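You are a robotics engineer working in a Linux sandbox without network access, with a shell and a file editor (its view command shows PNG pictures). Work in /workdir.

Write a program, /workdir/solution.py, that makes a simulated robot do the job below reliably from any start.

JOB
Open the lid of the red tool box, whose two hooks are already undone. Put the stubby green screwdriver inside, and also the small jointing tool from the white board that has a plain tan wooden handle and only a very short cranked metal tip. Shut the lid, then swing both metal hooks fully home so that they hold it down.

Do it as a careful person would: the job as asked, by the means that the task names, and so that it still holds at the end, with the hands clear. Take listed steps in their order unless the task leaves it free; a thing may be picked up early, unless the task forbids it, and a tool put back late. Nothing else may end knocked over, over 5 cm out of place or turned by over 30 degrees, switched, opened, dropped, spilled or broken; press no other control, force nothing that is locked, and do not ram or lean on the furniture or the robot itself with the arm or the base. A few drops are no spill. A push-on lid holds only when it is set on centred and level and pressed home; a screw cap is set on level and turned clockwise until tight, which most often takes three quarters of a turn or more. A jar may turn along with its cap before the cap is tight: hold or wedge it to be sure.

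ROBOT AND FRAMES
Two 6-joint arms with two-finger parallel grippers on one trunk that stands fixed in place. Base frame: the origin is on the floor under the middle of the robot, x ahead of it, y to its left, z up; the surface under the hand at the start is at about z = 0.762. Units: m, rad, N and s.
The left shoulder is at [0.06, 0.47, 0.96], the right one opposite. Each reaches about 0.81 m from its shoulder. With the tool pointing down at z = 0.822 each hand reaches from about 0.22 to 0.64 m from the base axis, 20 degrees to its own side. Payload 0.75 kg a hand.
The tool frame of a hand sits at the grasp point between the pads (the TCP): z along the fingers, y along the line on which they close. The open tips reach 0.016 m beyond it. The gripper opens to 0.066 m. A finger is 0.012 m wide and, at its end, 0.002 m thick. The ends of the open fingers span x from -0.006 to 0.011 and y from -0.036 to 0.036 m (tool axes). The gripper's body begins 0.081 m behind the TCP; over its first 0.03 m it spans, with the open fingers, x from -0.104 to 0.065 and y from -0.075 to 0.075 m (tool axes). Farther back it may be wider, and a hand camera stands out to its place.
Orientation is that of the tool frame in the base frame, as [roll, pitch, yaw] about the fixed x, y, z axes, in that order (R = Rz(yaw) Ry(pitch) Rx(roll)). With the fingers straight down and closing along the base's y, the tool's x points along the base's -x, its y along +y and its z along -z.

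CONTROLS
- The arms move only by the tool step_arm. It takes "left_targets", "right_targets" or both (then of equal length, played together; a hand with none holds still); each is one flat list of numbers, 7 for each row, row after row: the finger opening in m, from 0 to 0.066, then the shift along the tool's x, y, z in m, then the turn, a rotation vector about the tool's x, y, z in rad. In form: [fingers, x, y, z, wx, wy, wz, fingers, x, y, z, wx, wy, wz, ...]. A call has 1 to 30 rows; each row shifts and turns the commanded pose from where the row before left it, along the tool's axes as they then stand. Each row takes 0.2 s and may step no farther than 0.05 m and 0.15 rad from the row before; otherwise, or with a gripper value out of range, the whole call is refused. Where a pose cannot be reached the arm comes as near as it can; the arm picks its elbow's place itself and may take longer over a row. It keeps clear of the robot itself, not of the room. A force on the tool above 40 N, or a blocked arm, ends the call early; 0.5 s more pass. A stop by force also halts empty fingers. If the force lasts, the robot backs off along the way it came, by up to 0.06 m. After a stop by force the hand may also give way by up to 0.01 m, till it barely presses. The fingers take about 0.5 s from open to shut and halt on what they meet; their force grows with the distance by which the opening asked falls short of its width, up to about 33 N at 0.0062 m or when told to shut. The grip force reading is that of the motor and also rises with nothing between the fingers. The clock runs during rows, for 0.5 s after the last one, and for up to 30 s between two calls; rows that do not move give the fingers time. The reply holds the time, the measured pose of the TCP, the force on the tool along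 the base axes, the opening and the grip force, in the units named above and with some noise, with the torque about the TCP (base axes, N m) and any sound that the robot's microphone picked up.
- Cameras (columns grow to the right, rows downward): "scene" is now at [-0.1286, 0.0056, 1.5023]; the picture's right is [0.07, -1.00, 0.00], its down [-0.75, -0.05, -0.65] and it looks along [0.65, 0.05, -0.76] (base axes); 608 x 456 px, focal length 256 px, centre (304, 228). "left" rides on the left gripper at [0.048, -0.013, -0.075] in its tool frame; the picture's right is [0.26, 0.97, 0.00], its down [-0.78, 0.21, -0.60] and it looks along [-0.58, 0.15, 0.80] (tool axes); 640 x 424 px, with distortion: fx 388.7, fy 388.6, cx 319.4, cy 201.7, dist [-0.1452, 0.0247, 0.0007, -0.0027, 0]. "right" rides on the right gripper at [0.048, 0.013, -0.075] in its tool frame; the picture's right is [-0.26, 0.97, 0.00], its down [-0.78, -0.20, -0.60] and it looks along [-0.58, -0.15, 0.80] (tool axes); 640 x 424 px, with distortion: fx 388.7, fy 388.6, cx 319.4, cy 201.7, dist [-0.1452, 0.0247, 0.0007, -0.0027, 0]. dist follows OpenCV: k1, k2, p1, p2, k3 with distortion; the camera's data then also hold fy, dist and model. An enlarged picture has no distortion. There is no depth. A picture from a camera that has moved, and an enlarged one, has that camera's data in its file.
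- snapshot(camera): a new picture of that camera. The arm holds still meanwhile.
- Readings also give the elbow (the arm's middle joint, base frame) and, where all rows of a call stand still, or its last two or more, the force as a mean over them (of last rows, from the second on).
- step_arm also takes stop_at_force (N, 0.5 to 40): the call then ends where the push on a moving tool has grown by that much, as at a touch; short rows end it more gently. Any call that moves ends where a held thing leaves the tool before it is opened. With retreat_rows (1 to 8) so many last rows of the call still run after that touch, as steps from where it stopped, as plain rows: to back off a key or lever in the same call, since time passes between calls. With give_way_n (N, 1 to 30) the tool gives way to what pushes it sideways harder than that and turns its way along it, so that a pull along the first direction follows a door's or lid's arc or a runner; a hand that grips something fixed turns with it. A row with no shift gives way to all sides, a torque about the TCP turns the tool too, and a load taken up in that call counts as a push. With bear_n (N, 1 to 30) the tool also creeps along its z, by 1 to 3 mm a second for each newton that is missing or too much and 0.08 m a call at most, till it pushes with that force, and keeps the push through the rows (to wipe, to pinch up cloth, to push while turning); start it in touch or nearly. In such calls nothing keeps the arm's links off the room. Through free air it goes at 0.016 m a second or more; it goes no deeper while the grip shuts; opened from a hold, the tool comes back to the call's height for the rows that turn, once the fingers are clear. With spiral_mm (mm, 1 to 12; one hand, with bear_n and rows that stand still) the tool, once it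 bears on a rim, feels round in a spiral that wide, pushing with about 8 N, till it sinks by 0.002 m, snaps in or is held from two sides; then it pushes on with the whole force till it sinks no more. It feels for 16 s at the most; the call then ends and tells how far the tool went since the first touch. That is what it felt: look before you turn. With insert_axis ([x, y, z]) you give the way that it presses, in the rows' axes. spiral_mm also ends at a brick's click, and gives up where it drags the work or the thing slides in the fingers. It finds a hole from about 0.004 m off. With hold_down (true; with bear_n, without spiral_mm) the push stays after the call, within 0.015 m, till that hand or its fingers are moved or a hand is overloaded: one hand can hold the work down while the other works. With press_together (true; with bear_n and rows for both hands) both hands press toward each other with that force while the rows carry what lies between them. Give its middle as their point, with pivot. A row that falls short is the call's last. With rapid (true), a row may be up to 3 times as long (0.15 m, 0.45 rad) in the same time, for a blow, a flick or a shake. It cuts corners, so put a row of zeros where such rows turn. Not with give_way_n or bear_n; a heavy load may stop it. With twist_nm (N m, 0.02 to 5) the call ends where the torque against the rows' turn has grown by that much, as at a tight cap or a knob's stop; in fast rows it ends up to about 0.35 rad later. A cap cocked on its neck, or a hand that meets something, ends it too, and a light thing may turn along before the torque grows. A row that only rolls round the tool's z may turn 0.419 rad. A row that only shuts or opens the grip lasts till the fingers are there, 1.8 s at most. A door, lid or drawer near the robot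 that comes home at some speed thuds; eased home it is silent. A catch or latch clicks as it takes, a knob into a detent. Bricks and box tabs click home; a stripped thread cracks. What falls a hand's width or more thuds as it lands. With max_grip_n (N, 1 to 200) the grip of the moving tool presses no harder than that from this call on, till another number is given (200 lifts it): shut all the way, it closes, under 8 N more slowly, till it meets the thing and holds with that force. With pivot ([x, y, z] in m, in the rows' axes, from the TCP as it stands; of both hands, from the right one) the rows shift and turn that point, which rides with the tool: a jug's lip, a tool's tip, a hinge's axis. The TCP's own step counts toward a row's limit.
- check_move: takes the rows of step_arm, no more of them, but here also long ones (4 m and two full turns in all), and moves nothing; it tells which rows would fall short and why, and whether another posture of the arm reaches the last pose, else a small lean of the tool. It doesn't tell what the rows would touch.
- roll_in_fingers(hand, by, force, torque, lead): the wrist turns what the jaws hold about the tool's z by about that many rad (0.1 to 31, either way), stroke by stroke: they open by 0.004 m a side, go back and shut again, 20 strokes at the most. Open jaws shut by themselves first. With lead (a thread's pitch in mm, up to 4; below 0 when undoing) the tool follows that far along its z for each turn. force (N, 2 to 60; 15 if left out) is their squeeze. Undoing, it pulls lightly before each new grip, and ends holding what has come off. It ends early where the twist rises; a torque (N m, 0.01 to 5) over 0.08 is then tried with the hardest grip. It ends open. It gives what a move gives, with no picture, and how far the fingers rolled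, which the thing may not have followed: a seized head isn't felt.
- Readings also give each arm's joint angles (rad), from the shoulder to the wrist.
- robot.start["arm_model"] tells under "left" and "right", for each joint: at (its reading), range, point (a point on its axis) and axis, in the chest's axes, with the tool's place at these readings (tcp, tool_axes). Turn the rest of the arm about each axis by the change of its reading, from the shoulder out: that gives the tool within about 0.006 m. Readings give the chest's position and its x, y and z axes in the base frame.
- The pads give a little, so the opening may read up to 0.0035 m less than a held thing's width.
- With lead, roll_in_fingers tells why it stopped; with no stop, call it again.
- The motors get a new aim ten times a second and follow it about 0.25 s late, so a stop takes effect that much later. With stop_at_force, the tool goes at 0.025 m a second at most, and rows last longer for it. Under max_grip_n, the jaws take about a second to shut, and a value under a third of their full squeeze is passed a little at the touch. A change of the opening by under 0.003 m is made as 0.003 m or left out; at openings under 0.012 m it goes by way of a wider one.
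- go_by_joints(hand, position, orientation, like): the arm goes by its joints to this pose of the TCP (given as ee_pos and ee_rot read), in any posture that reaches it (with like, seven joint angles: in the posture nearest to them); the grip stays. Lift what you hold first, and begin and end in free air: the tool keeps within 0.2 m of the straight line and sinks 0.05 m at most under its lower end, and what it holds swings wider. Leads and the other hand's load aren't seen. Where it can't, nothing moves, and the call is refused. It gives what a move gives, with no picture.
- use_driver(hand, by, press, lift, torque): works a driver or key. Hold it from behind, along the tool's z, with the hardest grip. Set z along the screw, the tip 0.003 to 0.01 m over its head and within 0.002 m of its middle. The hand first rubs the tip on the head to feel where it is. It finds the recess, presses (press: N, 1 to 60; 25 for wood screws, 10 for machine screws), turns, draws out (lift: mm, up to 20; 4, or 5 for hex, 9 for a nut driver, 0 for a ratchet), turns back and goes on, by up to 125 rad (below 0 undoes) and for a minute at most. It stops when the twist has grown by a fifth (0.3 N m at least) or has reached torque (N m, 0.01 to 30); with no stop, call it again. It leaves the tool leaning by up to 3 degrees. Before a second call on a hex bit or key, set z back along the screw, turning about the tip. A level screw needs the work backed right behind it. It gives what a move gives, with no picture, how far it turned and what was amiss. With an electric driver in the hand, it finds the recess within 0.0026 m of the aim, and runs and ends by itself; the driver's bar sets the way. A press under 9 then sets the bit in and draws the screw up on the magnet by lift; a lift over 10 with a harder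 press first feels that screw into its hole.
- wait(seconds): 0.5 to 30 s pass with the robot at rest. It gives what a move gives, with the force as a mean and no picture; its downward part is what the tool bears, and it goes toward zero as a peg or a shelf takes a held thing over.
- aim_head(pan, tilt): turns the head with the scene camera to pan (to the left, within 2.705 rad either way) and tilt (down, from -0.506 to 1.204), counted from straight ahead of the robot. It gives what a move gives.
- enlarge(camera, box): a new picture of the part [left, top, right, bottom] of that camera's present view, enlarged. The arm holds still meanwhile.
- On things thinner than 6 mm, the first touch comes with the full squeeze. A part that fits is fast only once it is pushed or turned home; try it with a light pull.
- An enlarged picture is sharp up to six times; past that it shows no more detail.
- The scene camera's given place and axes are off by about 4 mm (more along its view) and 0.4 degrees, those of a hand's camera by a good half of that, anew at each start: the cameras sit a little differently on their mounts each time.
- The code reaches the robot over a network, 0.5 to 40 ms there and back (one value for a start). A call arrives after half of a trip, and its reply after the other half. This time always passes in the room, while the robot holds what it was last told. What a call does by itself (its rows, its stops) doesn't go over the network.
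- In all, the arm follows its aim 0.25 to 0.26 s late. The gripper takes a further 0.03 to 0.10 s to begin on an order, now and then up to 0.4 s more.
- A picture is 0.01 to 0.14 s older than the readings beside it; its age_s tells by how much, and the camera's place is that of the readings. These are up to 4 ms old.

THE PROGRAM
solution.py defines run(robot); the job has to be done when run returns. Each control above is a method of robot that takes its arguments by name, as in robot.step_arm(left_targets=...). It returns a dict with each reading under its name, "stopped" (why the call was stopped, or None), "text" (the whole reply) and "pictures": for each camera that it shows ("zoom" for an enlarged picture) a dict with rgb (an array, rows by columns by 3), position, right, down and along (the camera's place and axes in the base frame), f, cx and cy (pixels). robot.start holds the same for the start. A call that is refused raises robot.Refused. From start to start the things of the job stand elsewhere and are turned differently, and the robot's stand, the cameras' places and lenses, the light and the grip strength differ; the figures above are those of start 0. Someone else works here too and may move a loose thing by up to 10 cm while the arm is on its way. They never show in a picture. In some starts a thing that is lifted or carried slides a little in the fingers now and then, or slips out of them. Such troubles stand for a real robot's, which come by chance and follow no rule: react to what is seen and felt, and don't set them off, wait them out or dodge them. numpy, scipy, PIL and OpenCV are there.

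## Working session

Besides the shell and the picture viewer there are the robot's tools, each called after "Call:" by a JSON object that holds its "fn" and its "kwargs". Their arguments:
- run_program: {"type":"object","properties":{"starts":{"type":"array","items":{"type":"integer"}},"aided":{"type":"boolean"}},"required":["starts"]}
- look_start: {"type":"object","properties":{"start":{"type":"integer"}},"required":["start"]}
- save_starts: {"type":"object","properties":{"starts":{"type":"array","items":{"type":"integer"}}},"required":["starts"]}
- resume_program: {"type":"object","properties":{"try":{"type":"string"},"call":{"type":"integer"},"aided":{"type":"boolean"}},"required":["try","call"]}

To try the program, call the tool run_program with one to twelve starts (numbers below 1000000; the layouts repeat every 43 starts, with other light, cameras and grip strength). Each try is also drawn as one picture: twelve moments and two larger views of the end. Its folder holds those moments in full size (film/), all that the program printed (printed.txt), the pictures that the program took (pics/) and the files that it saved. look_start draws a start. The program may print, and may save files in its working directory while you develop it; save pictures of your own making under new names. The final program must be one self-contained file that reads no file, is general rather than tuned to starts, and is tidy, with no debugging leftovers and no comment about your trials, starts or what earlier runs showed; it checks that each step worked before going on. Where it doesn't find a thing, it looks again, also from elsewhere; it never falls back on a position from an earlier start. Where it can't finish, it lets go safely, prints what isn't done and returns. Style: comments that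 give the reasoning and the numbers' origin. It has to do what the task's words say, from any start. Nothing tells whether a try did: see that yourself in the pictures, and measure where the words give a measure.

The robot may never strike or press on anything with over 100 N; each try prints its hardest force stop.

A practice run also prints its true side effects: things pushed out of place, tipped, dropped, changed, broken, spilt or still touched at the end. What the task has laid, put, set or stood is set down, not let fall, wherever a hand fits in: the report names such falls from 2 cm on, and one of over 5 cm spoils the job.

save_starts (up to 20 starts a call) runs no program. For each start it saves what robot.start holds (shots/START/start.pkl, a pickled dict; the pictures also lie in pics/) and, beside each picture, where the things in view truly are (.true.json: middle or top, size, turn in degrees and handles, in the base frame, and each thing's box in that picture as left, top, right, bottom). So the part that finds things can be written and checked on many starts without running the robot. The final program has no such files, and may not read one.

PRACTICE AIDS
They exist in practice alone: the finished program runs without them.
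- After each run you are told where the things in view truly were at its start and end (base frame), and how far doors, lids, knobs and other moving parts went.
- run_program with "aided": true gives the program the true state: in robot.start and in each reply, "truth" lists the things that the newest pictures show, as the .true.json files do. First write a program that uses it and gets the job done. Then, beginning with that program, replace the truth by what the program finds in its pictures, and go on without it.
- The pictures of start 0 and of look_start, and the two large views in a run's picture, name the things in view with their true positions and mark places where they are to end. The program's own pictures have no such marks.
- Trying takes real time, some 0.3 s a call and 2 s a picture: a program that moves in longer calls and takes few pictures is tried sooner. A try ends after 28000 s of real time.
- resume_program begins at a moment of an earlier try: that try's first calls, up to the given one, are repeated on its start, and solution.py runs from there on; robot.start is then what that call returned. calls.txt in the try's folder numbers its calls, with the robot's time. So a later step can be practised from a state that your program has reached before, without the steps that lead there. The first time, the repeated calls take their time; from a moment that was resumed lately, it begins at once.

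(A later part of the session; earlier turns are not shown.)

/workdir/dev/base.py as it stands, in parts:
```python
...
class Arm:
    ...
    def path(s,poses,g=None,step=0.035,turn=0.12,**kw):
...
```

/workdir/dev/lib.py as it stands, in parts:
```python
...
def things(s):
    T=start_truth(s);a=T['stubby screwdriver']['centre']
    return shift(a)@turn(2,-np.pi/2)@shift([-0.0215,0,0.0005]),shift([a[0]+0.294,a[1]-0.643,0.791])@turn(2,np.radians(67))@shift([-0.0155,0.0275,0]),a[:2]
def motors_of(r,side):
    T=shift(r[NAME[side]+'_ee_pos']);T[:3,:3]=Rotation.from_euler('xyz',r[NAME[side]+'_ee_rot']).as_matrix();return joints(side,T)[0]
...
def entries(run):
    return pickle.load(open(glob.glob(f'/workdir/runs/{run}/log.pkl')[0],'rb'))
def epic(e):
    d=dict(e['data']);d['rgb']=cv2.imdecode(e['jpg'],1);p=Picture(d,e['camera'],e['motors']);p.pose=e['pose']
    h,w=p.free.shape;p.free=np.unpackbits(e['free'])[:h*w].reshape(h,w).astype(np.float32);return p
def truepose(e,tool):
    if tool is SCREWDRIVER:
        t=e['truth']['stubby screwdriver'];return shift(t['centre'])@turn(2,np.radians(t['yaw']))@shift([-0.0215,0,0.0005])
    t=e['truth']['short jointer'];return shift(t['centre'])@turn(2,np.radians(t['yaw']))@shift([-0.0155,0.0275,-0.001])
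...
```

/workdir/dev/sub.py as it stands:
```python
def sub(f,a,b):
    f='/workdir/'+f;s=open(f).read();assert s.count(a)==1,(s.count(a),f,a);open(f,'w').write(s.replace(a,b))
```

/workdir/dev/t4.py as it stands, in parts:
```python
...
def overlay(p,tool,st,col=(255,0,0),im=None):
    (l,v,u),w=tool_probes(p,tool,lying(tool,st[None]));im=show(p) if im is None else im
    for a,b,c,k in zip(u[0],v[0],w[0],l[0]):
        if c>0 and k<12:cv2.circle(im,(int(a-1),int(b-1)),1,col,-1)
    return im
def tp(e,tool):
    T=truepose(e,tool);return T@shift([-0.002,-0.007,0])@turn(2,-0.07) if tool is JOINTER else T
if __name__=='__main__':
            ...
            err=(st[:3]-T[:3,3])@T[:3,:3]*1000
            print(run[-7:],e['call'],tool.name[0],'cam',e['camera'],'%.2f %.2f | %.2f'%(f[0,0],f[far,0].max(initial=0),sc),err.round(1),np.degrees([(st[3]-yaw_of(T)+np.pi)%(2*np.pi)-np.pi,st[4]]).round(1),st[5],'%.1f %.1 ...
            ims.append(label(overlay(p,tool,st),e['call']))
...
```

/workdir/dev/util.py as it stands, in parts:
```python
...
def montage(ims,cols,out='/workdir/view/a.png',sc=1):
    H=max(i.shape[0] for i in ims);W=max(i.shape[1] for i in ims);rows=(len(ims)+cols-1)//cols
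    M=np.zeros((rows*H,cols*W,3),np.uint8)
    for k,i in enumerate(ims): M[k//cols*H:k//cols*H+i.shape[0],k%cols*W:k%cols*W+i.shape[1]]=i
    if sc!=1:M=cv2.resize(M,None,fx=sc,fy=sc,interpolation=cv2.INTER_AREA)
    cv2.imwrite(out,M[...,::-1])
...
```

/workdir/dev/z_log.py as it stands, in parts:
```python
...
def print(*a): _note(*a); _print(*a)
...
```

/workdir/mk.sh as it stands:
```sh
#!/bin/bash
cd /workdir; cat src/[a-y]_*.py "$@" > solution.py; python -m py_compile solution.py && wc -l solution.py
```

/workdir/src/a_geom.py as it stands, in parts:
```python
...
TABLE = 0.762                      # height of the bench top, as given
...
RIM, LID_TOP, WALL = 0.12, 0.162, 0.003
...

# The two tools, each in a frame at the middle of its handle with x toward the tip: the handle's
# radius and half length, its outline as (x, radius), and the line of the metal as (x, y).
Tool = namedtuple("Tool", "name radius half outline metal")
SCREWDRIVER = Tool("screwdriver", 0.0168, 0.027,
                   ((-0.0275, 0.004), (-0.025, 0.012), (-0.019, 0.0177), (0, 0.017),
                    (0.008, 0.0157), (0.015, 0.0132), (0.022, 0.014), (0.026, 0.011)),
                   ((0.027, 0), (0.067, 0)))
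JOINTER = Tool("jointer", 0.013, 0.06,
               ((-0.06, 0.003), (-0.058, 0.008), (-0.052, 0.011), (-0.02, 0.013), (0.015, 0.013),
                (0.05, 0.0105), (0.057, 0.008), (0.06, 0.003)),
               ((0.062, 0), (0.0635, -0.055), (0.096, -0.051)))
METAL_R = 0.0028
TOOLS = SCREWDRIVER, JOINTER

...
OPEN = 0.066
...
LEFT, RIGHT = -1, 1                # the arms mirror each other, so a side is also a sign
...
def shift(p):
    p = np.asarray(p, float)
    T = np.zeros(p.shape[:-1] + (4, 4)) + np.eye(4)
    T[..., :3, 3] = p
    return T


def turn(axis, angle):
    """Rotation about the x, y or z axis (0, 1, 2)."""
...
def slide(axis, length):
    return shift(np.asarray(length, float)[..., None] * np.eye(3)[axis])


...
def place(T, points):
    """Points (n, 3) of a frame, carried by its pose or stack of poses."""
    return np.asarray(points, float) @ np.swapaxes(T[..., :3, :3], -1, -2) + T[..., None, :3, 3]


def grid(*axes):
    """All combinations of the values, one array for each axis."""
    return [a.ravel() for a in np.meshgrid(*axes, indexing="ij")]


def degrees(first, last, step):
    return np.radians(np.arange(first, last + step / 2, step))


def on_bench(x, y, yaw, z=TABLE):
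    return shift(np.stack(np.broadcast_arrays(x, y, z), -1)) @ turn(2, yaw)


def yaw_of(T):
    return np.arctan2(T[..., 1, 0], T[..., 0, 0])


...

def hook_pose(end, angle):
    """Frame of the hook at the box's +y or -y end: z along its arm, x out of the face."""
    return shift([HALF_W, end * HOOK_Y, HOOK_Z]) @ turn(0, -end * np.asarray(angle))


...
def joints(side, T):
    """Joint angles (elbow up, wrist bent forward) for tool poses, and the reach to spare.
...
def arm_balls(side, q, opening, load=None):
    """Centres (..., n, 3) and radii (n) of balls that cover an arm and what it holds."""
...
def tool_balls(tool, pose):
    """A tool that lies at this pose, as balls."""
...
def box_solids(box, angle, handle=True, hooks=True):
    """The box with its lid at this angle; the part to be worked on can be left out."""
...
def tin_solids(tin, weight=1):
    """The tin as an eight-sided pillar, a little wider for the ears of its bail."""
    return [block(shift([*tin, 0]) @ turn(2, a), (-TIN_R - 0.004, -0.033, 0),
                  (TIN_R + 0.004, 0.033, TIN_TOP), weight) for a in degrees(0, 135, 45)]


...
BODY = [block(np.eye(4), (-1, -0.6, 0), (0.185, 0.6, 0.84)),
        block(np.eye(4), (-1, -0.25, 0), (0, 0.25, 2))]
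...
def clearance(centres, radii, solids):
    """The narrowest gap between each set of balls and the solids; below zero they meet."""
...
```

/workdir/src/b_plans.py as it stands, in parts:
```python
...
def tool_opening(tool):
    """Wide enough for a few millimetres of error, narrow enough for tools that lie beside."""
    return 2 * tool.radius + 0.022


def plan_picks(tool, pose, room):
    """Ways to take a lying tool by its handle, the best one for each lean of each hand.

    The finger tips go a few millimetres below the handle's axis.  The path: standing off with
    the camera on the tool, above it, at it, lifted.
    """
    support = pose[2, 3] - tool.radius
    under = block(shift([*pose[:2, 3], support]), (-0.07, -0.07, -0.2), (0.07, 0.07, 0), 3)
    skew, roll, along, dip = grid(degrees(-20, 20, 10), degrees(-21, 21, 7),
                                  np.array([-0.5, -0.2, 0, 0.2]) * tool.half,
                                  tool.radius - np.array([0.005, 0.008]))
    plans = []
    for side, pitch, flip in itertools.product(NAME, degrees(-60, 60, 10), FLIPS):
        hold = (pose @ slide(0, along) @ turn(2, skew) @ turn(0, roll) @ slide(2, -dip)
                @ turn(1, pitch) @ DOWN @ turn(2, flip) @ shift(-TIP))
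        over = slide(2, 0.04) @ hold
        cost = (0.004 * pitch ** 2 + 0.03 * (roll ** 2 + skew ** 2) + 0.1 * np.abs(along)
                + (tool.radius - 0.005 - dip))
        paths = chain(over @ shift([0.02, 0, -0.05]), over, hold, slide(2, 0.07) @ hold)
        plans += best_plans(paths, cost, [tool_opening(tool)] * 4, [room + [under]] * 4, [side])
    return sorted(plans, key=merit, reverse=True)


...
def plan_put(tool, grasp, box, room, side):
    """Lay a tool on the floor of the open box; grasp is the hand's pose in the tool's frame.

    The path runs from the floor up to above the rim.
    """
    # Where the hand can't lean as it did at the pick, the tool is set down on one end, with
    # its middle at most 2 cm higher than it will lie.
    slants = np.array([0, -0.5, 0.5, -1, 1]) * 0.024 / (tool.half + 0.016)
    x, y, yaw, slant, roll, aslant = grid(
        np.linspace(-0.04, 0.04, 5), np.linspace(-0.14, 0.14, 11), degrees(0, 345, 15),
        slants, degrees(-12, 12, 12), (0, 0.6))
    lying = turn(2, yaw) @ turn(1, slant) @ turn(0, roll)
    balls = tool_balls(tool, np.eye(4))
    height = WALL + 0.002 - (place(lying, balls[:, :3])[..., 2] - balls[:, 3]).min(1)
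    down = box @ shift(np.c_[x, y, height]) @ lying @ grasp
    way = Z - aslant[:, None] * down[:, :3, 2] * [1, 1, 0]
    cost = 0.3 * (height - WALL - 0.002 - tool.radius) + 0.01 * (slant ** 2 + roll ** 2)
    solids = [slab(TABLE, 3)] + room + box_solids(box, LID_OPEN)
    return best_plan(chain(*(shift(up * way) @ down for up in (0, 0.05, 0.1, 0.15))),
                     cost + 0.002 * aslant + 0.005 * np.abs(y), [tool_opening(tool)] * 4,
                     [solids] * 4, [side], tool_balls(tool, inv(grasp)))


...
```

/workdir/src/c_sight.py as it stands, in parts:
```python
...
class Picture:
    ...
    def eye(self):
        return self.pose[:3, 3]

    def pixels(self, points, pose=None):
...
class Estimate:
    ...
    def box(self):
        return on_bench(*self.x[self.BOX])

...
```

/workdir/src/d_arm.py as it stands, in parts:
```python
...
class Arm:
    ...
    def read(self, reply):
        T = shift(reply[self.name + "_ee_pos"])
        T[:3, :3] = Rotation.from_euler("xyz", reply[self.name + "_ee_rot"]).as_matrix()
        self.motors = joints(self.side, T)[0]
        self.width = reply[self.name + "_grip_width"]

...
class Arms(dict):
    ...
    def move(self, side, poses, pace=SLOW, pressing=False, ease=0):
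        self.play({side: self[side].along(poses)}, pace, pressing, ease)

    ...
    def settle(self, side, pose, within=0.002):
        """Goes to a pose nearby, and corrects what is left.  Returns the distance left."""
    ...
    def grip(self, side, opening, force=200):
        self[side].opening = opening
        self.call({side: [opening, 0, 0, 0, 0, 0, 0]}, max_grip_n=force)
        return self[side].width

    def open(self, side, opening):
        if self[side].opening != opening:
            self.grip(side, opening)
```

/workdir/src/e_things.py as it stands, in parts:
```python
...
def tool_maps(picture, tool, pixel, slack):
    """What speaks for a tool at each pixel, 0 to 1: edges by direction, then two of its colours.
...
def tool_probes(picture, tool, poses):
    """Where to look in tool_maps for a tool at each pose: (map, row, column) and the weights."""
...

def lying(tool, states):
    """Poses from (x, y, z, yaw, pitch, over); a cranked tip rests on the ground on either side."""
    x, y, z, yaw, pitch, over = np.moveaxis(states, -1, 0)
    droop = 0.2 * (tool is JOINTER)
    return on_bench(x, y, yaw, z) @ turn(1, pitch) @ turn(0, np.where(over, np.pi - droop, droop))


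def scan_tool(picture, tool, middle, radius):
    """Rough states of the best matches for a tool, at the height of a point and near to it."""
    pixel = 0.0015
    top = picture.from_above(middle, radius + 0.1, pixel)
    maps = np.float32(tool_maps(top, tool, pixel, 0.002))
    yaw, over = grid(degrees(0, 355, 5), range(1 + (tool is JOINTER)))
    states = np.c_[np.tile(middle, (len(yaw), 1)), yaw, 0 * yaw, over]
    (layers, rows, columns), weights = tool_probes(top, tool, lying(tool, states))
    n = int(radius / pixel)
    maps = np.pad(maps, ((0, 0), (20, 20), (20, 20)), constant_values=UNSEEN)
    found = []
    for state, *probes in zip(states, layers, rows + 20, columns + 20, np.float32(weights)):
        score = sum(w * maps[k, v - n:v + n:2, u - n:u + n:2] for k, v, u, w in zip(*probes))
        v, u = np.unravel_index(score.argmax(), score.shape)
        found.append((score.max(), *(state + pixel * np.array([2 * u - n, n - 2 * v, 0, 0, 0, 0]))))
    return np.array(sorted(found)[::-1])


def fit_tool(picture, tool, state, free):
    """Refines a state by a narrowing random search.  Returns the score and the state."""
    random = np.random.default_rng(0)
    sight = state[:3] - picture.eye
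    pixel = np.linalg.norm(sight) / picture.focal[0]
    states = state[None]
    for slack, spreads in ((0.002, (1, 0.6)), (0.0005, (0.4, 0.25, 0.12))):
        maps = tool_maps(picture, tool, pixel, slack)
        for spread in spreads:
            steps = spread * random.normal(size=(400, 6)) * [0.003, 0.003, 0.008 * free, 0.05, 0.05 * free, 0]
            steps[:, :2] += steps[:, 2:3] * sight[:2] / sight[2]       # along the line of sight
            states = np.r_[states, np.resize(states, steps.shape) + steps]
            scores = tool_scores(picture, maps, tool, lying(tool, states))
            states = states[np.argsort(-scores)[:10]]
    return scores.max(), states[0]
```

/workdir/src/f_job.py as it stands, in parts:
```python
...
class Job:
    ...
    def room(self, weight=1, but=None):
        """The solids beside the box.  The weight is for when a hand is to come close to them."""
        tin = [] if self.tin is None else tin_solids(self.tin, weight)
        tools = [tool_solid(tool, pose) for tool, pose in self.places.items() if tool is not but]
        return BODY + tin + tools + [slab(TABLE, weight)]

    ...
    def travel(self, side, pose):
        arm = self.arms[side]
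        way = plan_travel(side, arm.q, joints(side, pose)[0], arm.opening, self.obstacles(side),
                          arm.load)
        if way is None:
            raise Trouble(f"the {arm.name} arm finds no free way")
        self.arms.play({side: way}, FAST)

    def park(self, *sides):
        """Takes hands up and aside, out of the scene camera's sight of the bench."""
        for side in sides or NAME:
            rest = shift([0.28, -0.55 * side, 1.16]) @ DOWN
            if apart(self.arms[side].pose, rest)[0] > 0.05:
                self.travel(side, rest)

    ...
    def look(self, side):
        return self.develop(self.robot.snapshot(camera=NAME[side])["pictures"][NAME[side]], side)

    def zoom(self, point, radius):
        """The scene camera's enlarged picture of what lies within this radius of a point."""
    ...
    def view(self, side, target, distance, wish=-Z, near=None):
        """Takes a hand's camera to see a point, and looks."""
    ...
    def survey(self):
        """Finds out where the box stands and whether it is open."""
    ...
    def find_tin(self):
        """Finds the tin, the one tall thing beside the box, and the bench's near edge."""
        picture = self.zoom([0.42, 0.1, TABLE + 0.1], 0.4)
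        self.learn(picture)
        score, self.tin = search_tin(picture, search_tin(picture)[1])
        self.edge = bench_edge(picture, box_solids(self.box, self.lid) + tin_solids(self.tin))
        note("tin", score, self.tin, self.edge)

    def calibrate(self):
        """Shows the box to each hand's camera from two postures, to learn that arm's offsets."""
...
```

View /workdir/view/a.png

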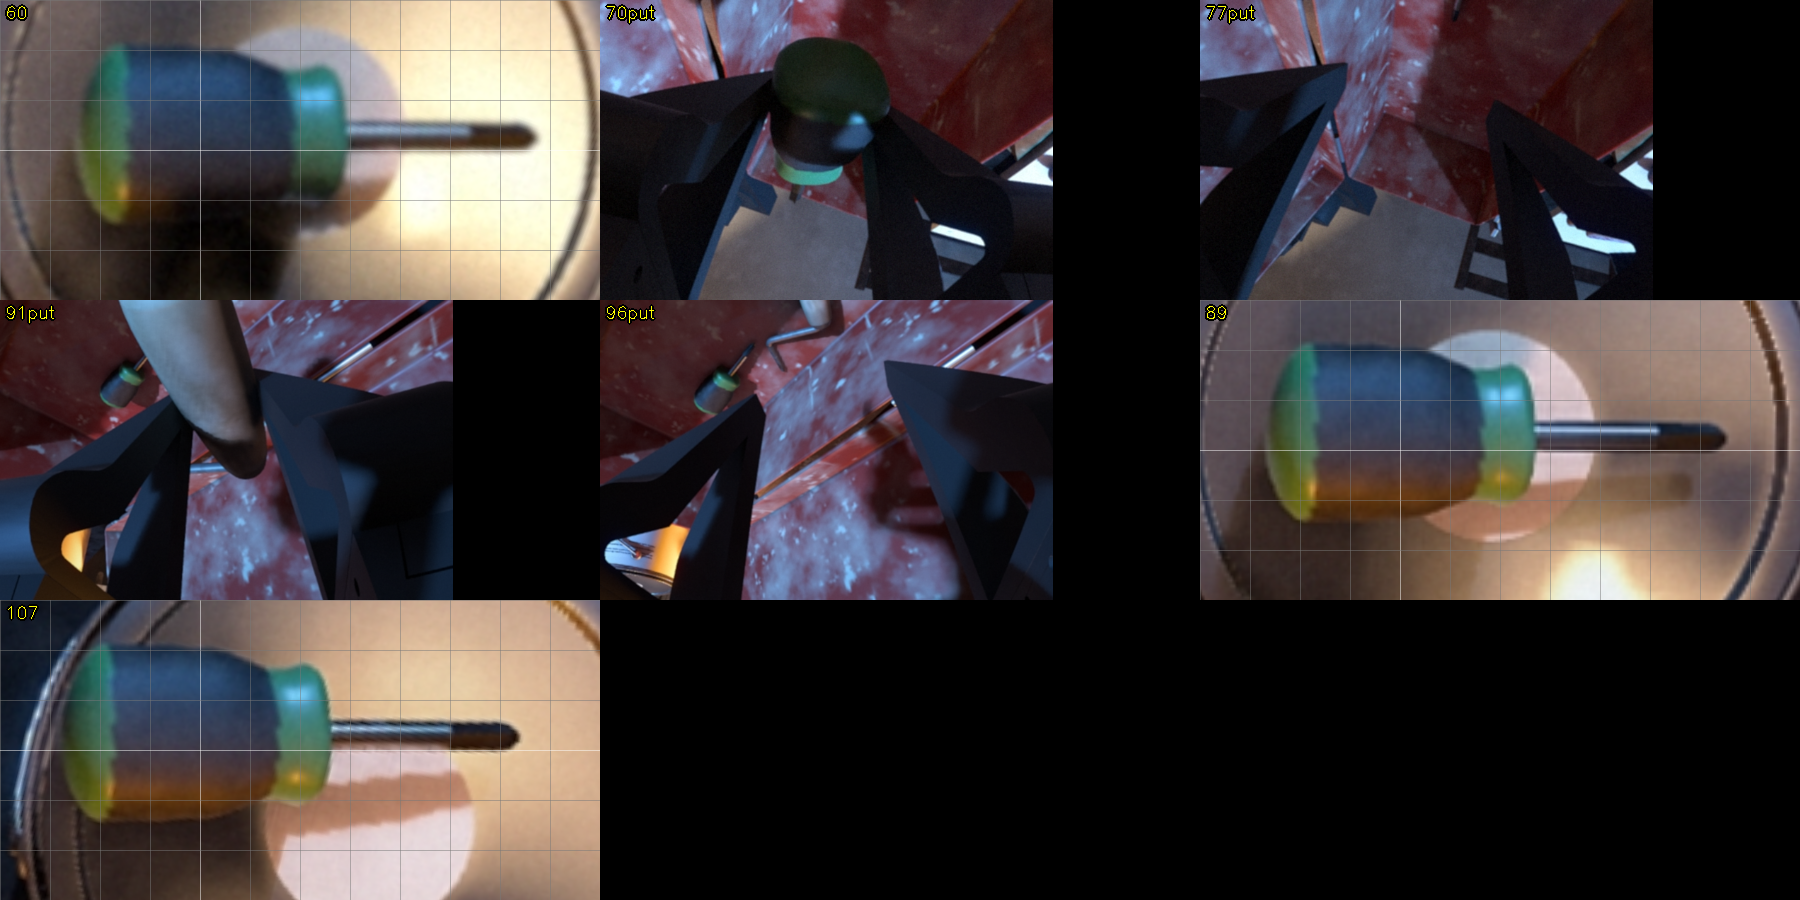

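```bash
cd /workdir/dev && export OMP_NUM_THREADS=1 && python - <<'E'
from sub import sub
sub('src/a_geom.py','''# The two tools, each in a frame at the middle of its handle with x toward the tip: the handle's
# radius and half length, its outline as (x, radius), and the line of the metal as (x, y).
Tool = namedtuple("Tool", "name radius half outline metal")
SCREWDRIVER = Tool("screwdriver", 0.0168, 0.027,
                   ((-0.0275, 0.004), (-0.025, 0.012), (-0.019, 0.0177), (0, 0.017),
                    (0.008, 0.0157), (0.015, 0.0132), (0.022, 0.014), (0.026, 0.011)),
                   ((0.027, 0), (0.067, 0)))
JOINTER = Tool("jointer", 0.013, 0.06,
               ((-0.06, 0.003), (-0.058, 0.008), (-0.052, 0.011), (-0.02, 0.013), (0.015, 0.013),
                (0.05, 0.0105), (0.057, 0.008), (0.06, 0.003)),
               ((0.062, 0), (0.0635, -0.055), (0.096, -0.051)))
''','''# The two tools, each in a frame at the middle of its handle with x toward the tip: the handle's
# radius and half length, its outline as (x, radius), the line of the metal as (x, y), and the
# pitch and roll at which the tool comes to rest.
Tool = namedtuple("Tool", "name radius half outline metal pitch roll")
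SCREWDRIVER = Tool("screwdriver", 0.0168, 0.027,
                   ((-0.027, 0.004), (-0.0245, 0.012), (-0.019, 0.0175), (0, 0.0167),
                    (0.008, 0.015), (0.015, 0.0128), (0.022, 0.0135), (0.026, 0.0105)),
                   ((0.027, 0), (0.065, 0)), 0.06, 0)
JOINTER = Tool("jointer", 0.013, 0.06,
               ((-0.06, 0.002), (-0.058, 0.007), (-0.052, 0.0105), (-0.025, 0.0125), (0.01, 0.013),
                (0.045, 0.0115), (0.056, 0.009), (0.059, 0.003)),
               ((0.0605, 0), (0.0655, -0.057), (0.103, -0.0545)), 0, 0.18)
''')
sub('src/e_things.py','''def lying(tool, states):
    """Poses from (x, y, z, yaw, pitch, over); a cranked tip rests on the ground on either side."""
    x, y, z, yaw, pitch, over = np.moveaxis(states, -1, 0)
    droop = 0.2 * (tool is JOINTER)
    return on_bench(x, y, yaw, z) @ turn(1, pitch) @ turn(0, np.where(over, np.pi - droop, droop))


''','')
sub('src/a_geom.py','''def hook_pose(end, angle):''','''def lying(tool, states):
    """Poses of a tool at rest, from (x, y, z, yaw, over): a cranked tip may lie to either side."""
    x, y, z, yaw, over = np.moveaxis(states, -1, 0)
    roll = np.where(over, np.pi - tool.roll, tool.roll)
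    return on_bench(x, y, yaw, z) @ turn(1, tool.pitch) @ turn(0, roll)


def hook_pose(end, angle):''')
sub('src/e_things.py','''yaw, 0 * yaw, over]''','''yaw, over]''')
sub('src/e_things.py','''n - 2 * v, 0, 0, 0, 0]''','''n - 2 * v, 0, 0, 0]''')
sub('src/e_things.py','''random.normal(size=(400, 6)) * [0.003, 0.003, 0.008 * free, 0.05, 0.05 * free, 0]''','''random.normal(size=(400, 5)) * [0.003, 0.003, 0.008 * free, 0.05, 0]''')
sub('dev/lib.py','''@shift([-0.0215,0,0.0005])
    t=e['truth']['short jointer'];return shift(t['centre'])@turn(2,np.radians(t['yaw']))@shift([-0.0155,0.0275,-0.001])''','''@shift([-0.0195,0,0.0005])
    t=e['truth']['short jointer'];return shift(t['centre'])@turn(2,np.radians(t['yaw']))@shift([-0.02,0.0173,-0.001])@turn(2,-0.089)''')
sub('dev/t4.py','''    T=truepose(e,tool);return T@shift([-0.002,-0.007,0])@turn(2,-0.07) if tool is JOINTER else T''','''    return truepose(e,tool)''')
sub('dev/t4.py','''np.degrees([(st[3]-yaw_of(T)+np.pi)%(2*np.pi)-np.pi,st[4]]).round(1),st[5]''','''np.degrees((st[3]-yaw_of(T)+np.pi)%(2*np.pi)-np.pi).round(1),st[4]''')
E
python t4.py 012_start56 012_start43
```

```text
start56 17 s cam 0 0.68 0.66 | 0.60 [  25.  -100.4    0. ] 144.7 0.0 0.3 0.2
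start56 18 j cam 0 0.61 0.59 | 0.59 [223.3  13.8   0. ] 63.7 0.0 0.4 0.3
start56 20 j cam 1 0.68 0.64 | 0.69 [  3.7   1.6 -23.6] 0.4 0.0 0.4 0.3
start56 89 s cam -1 0.74 0.58 | 0.80 [-2.4  3.6 -3.7] -0.4 0.0 0.1 0.2
start56 91 s cam -1 0.79 0.60 | 0.82 [-3.4  3.2 -3.5] -0.6 0.0 0.1 0.3
start56 93 s cam -1 0.75 0.58 | 0.76 [-4.4  3.  -3.4] -0.4 0.0 0.1 0.2
start56 104 s cam 0 0.72 0.67 | 0.71 [-2.3  1.8  0. ] -4.6 0.0 0.3 0.2
start56 107 s cam -1 0.78 0.62 | 0.81 [-3.5  3.4 -3. ] 0.0 0.0 0.1 0.2
start56 109 s cam -1 0.77 0.62 | 0.80 [-4.8  3.2 -3.1] -0.8 0.0 0.1 0.2
start56 111 s cam -1 0.74 0.57 | 0.79 [-4.9  3.4 -3.4] -0.7 0.0 0.1 0.3
start56 120 s cam 0 0.79 0.69 | 0.73 [-0.6 -0.9  0. ] -4.6 0.0 0.3 0.2
start43 17 s cam 0 0.75 0.66 | 0.75 [3.6 1.9 0. ] -3.6 0.0 0.3 0.2
start43 18 j cam 0 0.65 0.61 | 0.59 [-114.5   77.     0. ] -88.7 1.0 0.4 0.3
start43 20 j cam 1 0.66 0.60 | 0.67 [  6.   -4.5 -25.2] 0.5 0.0 0.4 0.3
start43 60 s cam -1 0.76 0.59 | 0.77 [-0.3  2.8 -4.5] 0.5 0.0 0.1 0.2
start43 62 s cam -1 0.76 0.58 | 0.73 [-1.   1.3  0.7] -0.4 0.0 0.1 0.2
start43 64 s cam -1 0.74 0.60 | 0.73 [-0.5  1.9  0.1] -0.4 0.0 0.1 0.3
start43 81 j cam 1 0.67 0.57 | 0.63 [  2.3  -3.6 -21.7] -0.3 0.0 0.1 0.3
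start43 83 j cam 1 0.59 0.57 | 0.60 [ 34.  -10.4 -27.3] 0.9 0.0 0.1 0.3
start43 85 j cam 1 0.54 0.54 | 0.50 [134.4 -97.1  -5.1] 105.5 0.0 0.1 0.3
```

View /workdir/view/a.png

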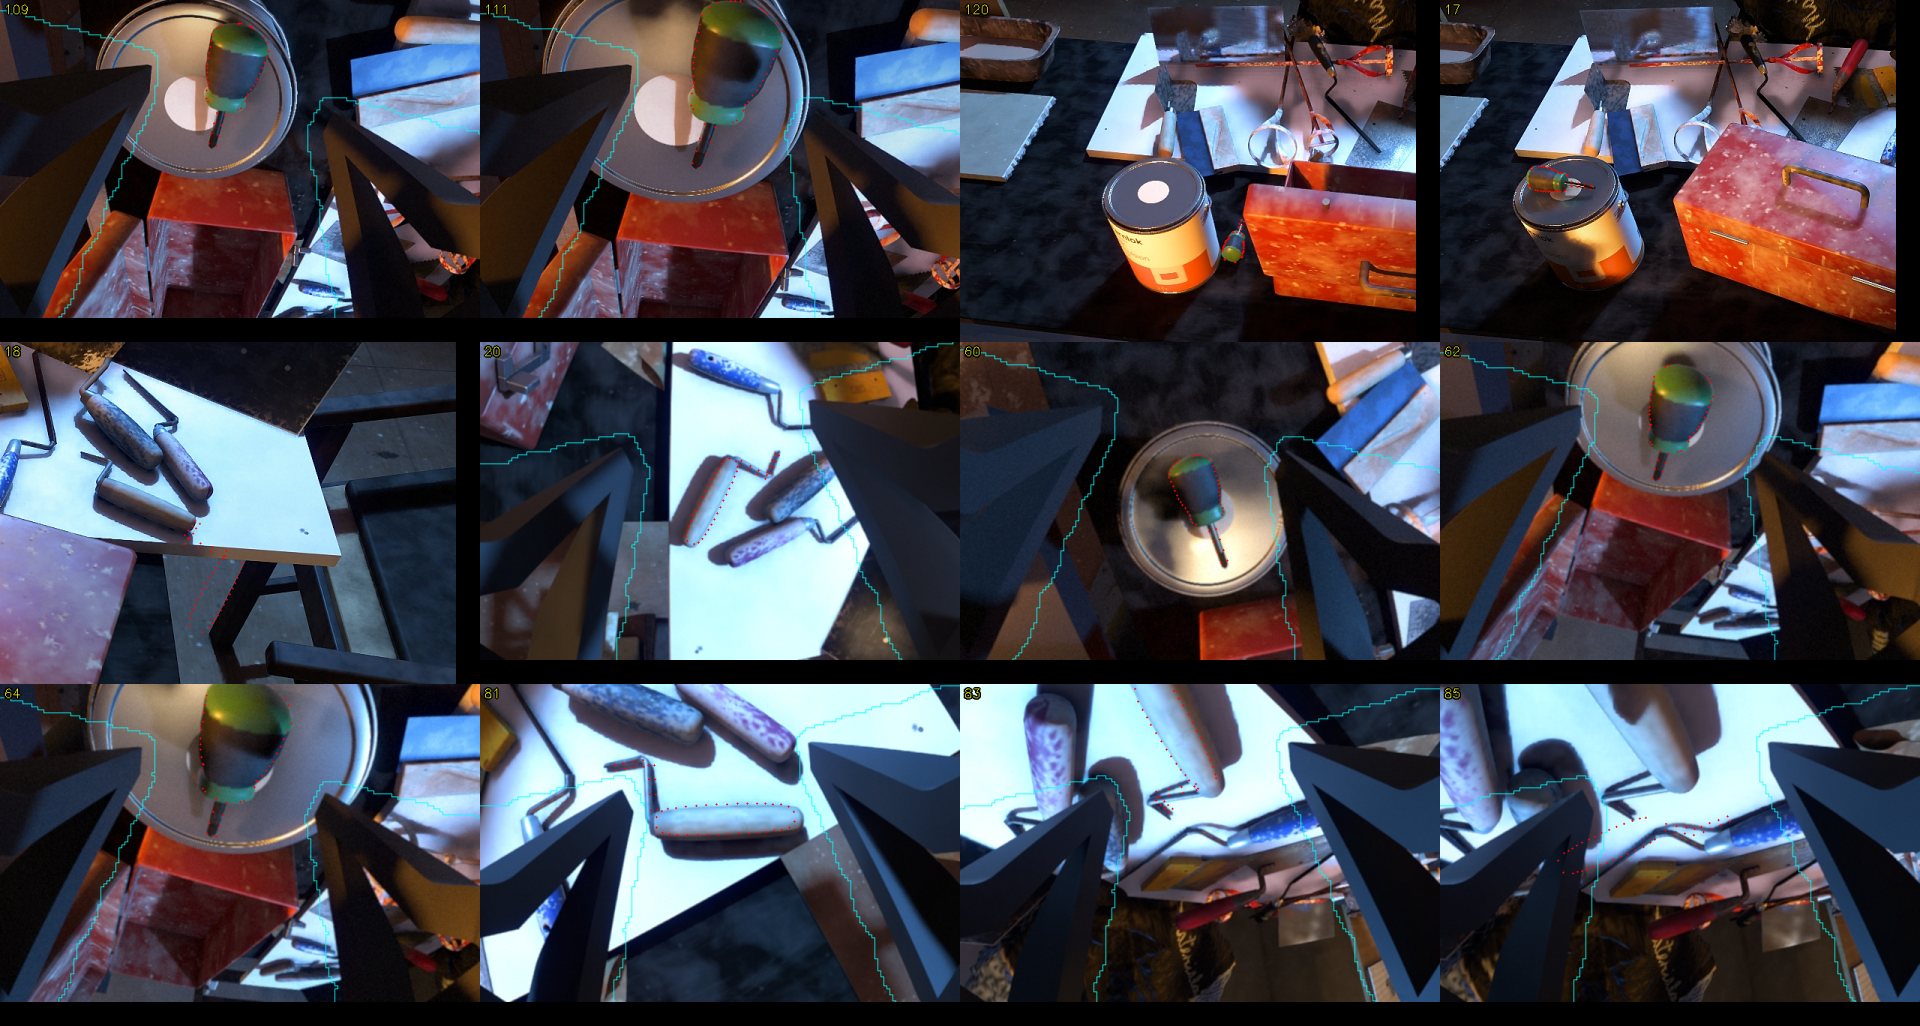

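```bash
cd /workdir/dev && export OMP_NUM_THREADS=1 && cat > j4.py <<'E'
exec(open('t4.py').read().split("if __name__")[0])
ims=[]
for run,calls in (('012_start43',(18,20,81)),('012_start56',(20,))):
    for e in entries(run):
        if e['call'] in calls:
            p=epic(e);tool=JOINTER;T=truepose(e,tool);st=np.r_[T[:3,3],yaw_of(T),0]
            pixel=np.linalg.norm(T[:3,3]-p.eye)/p.focal[0]
            sc,st=fit_tool(p,tool,st,0)
            maps=tool_maps(p,tool,pixel,0.0005)
            (l,v,u),w=tool_probes(p,tool,lying(tool,st[None]));val=maps[l,v,u][0]
            print(e['call'],round(sc,2),((st[:3]-T[:3,3])@T[:3,:3]*1000).round(1),np.degrees(st[3]-yaw_of(T)).round(1));n=(l[0]<12).sum()//2
            print((val[:n]*99).astype(int));print((val[n:2*n]*99).astype(int));print((val[2*n:]*99).astype(int).reshape(3,-1))
            c=p.pixels(place(T,[[0.02,-0.02,0]])[0]).astype(int);h=int(0.1/pixel)
            def crop(im):return cv2.resize(cv2.getRectSubPix(im,(2*h,2*h),(float(c[0]),float(c[1]))),(420,420),interpolation=cv2.INTER_NEAREST)
            g=lambda m:np.uint8(np.dstack([m[1:-1,1:-1]]*3)*255)
            ims+=[crop(overlay(p,tool,st)),crop(g(maps[:12].max(0))),crop(g(maps[12]))]
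montage(ims,6,sc=0.8)
E
python j4.py
```

```text
18 0.6 [-0.  -5.7  0. ] 0.3
[85 74 80 71 69 69 68 65 67 66 65 67 70 71 72 75 79 73 73 72 83 67 87 88 86]
[87 44 49 52 59 60 35 49 54 58 30 66 74 75 74 60 86 83 80 78 81 60 59 66 42]
[[17 53 73 72 78 84 88 86 76 88 76 71 66 45 10]
 [14 40 50 37 36 40 38 36 34 41 27 37 16  7  2]
 [ 6 43 51 50 53 48 46 47 42 43 52 35 31 17  6]]
20 0.61 [0.8 0.6 0. ] 0.1
[72 58 52 57 55 52 50 58 50 54 45 53 47 52 57 69 65 78 78 78 43 78 77 65 46]
[71 60 57 64 63 53 53 40 48 42 46 51 58 51 54 71 82 68 66 67 68 55 75 74 77]
[[39 64 69 73 69 68 47 66 58 65 61 67 61 41 22]
 [32 78 75 88 89 84 92 91 89 90 87 86 92 78 19]
 [17 65 57 52 44 62 60 48 50 62 64 52 52 39  8]]
81 0.57 [-0.6 -0.5  0. ] 1.3
[71 60 51 53 54 47 52 60 52 58 54 55 51 58 61 64 40 58 74 73 79 74 72 73 72]
[79 71 72 72 64 46 42 64 66 62 69 74 66 63 25 86 81 39 71 71 73 66 76 77  0]
[[18 45 47 44 41 43 26 43 37 49 44 41 54 66 16]
 [14 69 55 74 72 68 84 90 90 90 79 77 88 85 11]
 [ 9 53 52 31 28 36 39 36 20 32 34 27 22 10  2]]
20 0.62 [-0.4  2.2  0. ] 0.3
[70 55 32 38 53 50 38 58 43 33 51 55 56 54 68 76 63 76 76 78 70 80 78 74 50]
[ 0 64 72 76 77 72 65 69 67 66 69 69 71 71 70 82 85 76 75 72 69 73 72 67 59]
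[[23 56 70 61 59 52 42 62 53 71 64 57 58 35 17]
 [27 78 81 87 84 79 85 90 90 85 80 74 87 51  8]
 [21 69 65 61 45 68 61 57 56 59 55 52 56 38  6]]
```

View /workdir/view/a.png

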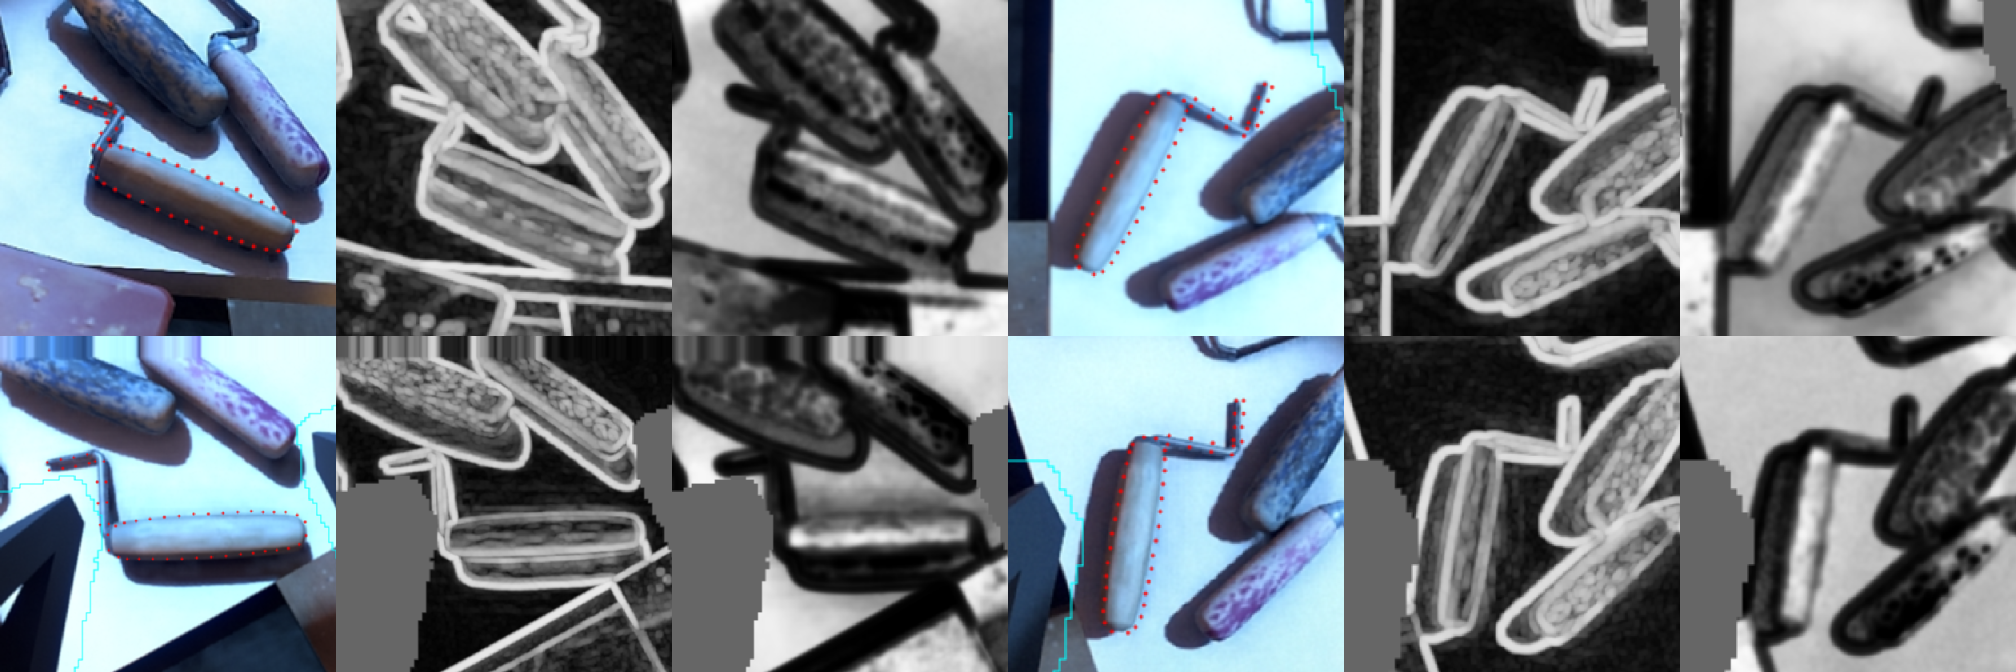

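```bash
cd /workdir && export OMP_NUM_THREADS=1 && python - <<'E'
import sys; sys.path.insert(0,'dev')
from sub import sub
sub('src/b_plans.py','''    skew, roll, along, dip = grid(degrees(-20, 20, 10), degrees(-21, 21, 7),''','''    pose = on_bench(*pose[:2, 3], yaw_of(pose), pose[2, 3])
    skew, roll, along, dip = grid(degrees(-20, 20, 10), degrees(-21, 21, 7),''')
sub('src/b_plans.py','''    lying = turn(2, yaw) @ turn(1, slant) @ turn(0, roll)
    balls = tool_balls(tool, np.eye(4))
    height = WALL + 0.002 - (place(lying, balls[:, :3])[..., 2] - balls[:, 3]).min(1)
    down = box @ shift(np.c_[x, y, height]) @ lying @ grasp
''','''    rest = lying(tool, np.array([0, 0, 0, 0, grasp[2, 2] > 0]))
    laid = turn(2, yaw) @ turn(1, slant) @ turn(0, roll) @ rest
    balls = tool_balls(tool, np.eye(4))
    height = WALL + 0.002 - (place(laid, balls[:, :3])[..., 2] - balls[:, 3]).min(1)
    down = box @ shift(np.c_[x, y, height]) @ laid @ grasp
''')
E
cat > dev/z_data.py <<'E'

def _true(tool):
    t = TRUTH['stubby screwdriver' if tool is SCREWDRIVER else 'short jointer']
    T = shift(t['centre']) @ turn(2, np.radians(t['yaw']))
    if tool is SCREWDRIVER: return [np.r_[place(T, [[-0.0195, 0, 0.0005]])[0], yaw_of(T), 0]]
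    return [np.r_[place(T, [[-0.02, s * 0.0173, -0.001]])[0], yaw_of(T) - s * 0.089, s < 0] for s in (1, -1)]
Job.find = lambda *a: None
def run(robot):
    job = Job(robot); job.survey(); job.find_tin(); job.calibrate(); R = np.random.default_rng(int(job.box[1, 3] * 1e6) % 9999)
    for tool, side in ((JOINTER, RIGHT), (SCREWDRIVER, LEFT)):
      for k in range(4):
        try:
            WHAT[0] = 'data ' + tool.name
            job.park()
            job.zoom([0.55, 0.3 * -side, TABLE], 0.32)
            P = _true(tool)[0][:3]; ps = []
            for d, o in ((0.34, 0.08), (0.22, 0.01)):
                ps.append(job.view(side, P + R.uniform(-o, o, 3) * [1, 1, 0], d, np.r_[R.uniform(-0.5, 0.5, 2), -1]))
            sc, st = max((fit_tool(ps[-1], tool, s, 0) for s in _true(tool)), key=lambda r: r[0])
            pose = lying(tool, st); note(tool.name, k, sc, st, TRUTH['stubby screwdriver' if tool is SCREWDRIVER else 'short jointer'])
            pick = next(p for p in plan_picks(tool, pose, job.room(3) + box_solids(job.box, 0)) if p.side == side)
            job.travel(side, pick.path[0]); job.look(side); job.arms.settle(side, pick.path[1], 0.004); job.look(side)
            if k == 3: job.arms.move(side, pick.path[0]); break
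            job.arms.open(side, tool_opening(tool)); job.arms.settle(side, pick.path[2]); note('width', job.arms.grip(side, 0))
            job.arms.move(side, pick.path[3], 0.016); job.look(side)
            for n in range(300):
                x, y = (R.uniform(0.3, 0.66), P[1] + R.uniform(-0.2, 0.2))
                if k == 0 and tool is JOINTER: x, y = P[0] + R.uniform(-0.02, 0.02), P[1] + R.uniform(-0.1, -0.06)
                goal = shift([x, y, 0.85 if k else 0.82]) @ turn(2, R.uniform(-1.5, 1.5)) @ shift(-pose[:3, 3]) @ pick.path[2]
                if k == 1: goal = goal @ turn(0, 0.6 * R.choice([-1, 1]))
                q, spare = joints(side, goal)
                if spare > 0.02 and clearance(*arm_balls(side, q, 0.04, np.array([[0, 0, -0.06, 0.11]])), tin_solids(job.tin) + box_solids(job.box, 0) + BODY) > 0.02 and x > job.edge + 0.12 and y > job.tin[1] - 0.6 - 0.15 * (k == 0): break
            else: note('no goal'); goal = pick.path[3]
            job.travel(side, slide(2, 0.07) @ goal); job.arms.move(side, goal, 0.016); job.arms.open(side, OPEN); job.arms.move(side, slide(2, 0.08) @ goal, 0.016)
            WHAT[0] = 'x'; job.view(side, goal[:3, 3] * [1, 1, 0] + TABLE * Z, 0.36)
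        except (Trouble, StopIteration) as t:
            note('trouble', repr(t)); job.arms.open(side, OPEN); job.arms.move(side, slide(2, 0.08) @ job.arms[side].pose, 0.016); break
E
./mk.sh dev/z_data.py dev/z_log.py
```

```text
1784 solution.py
```

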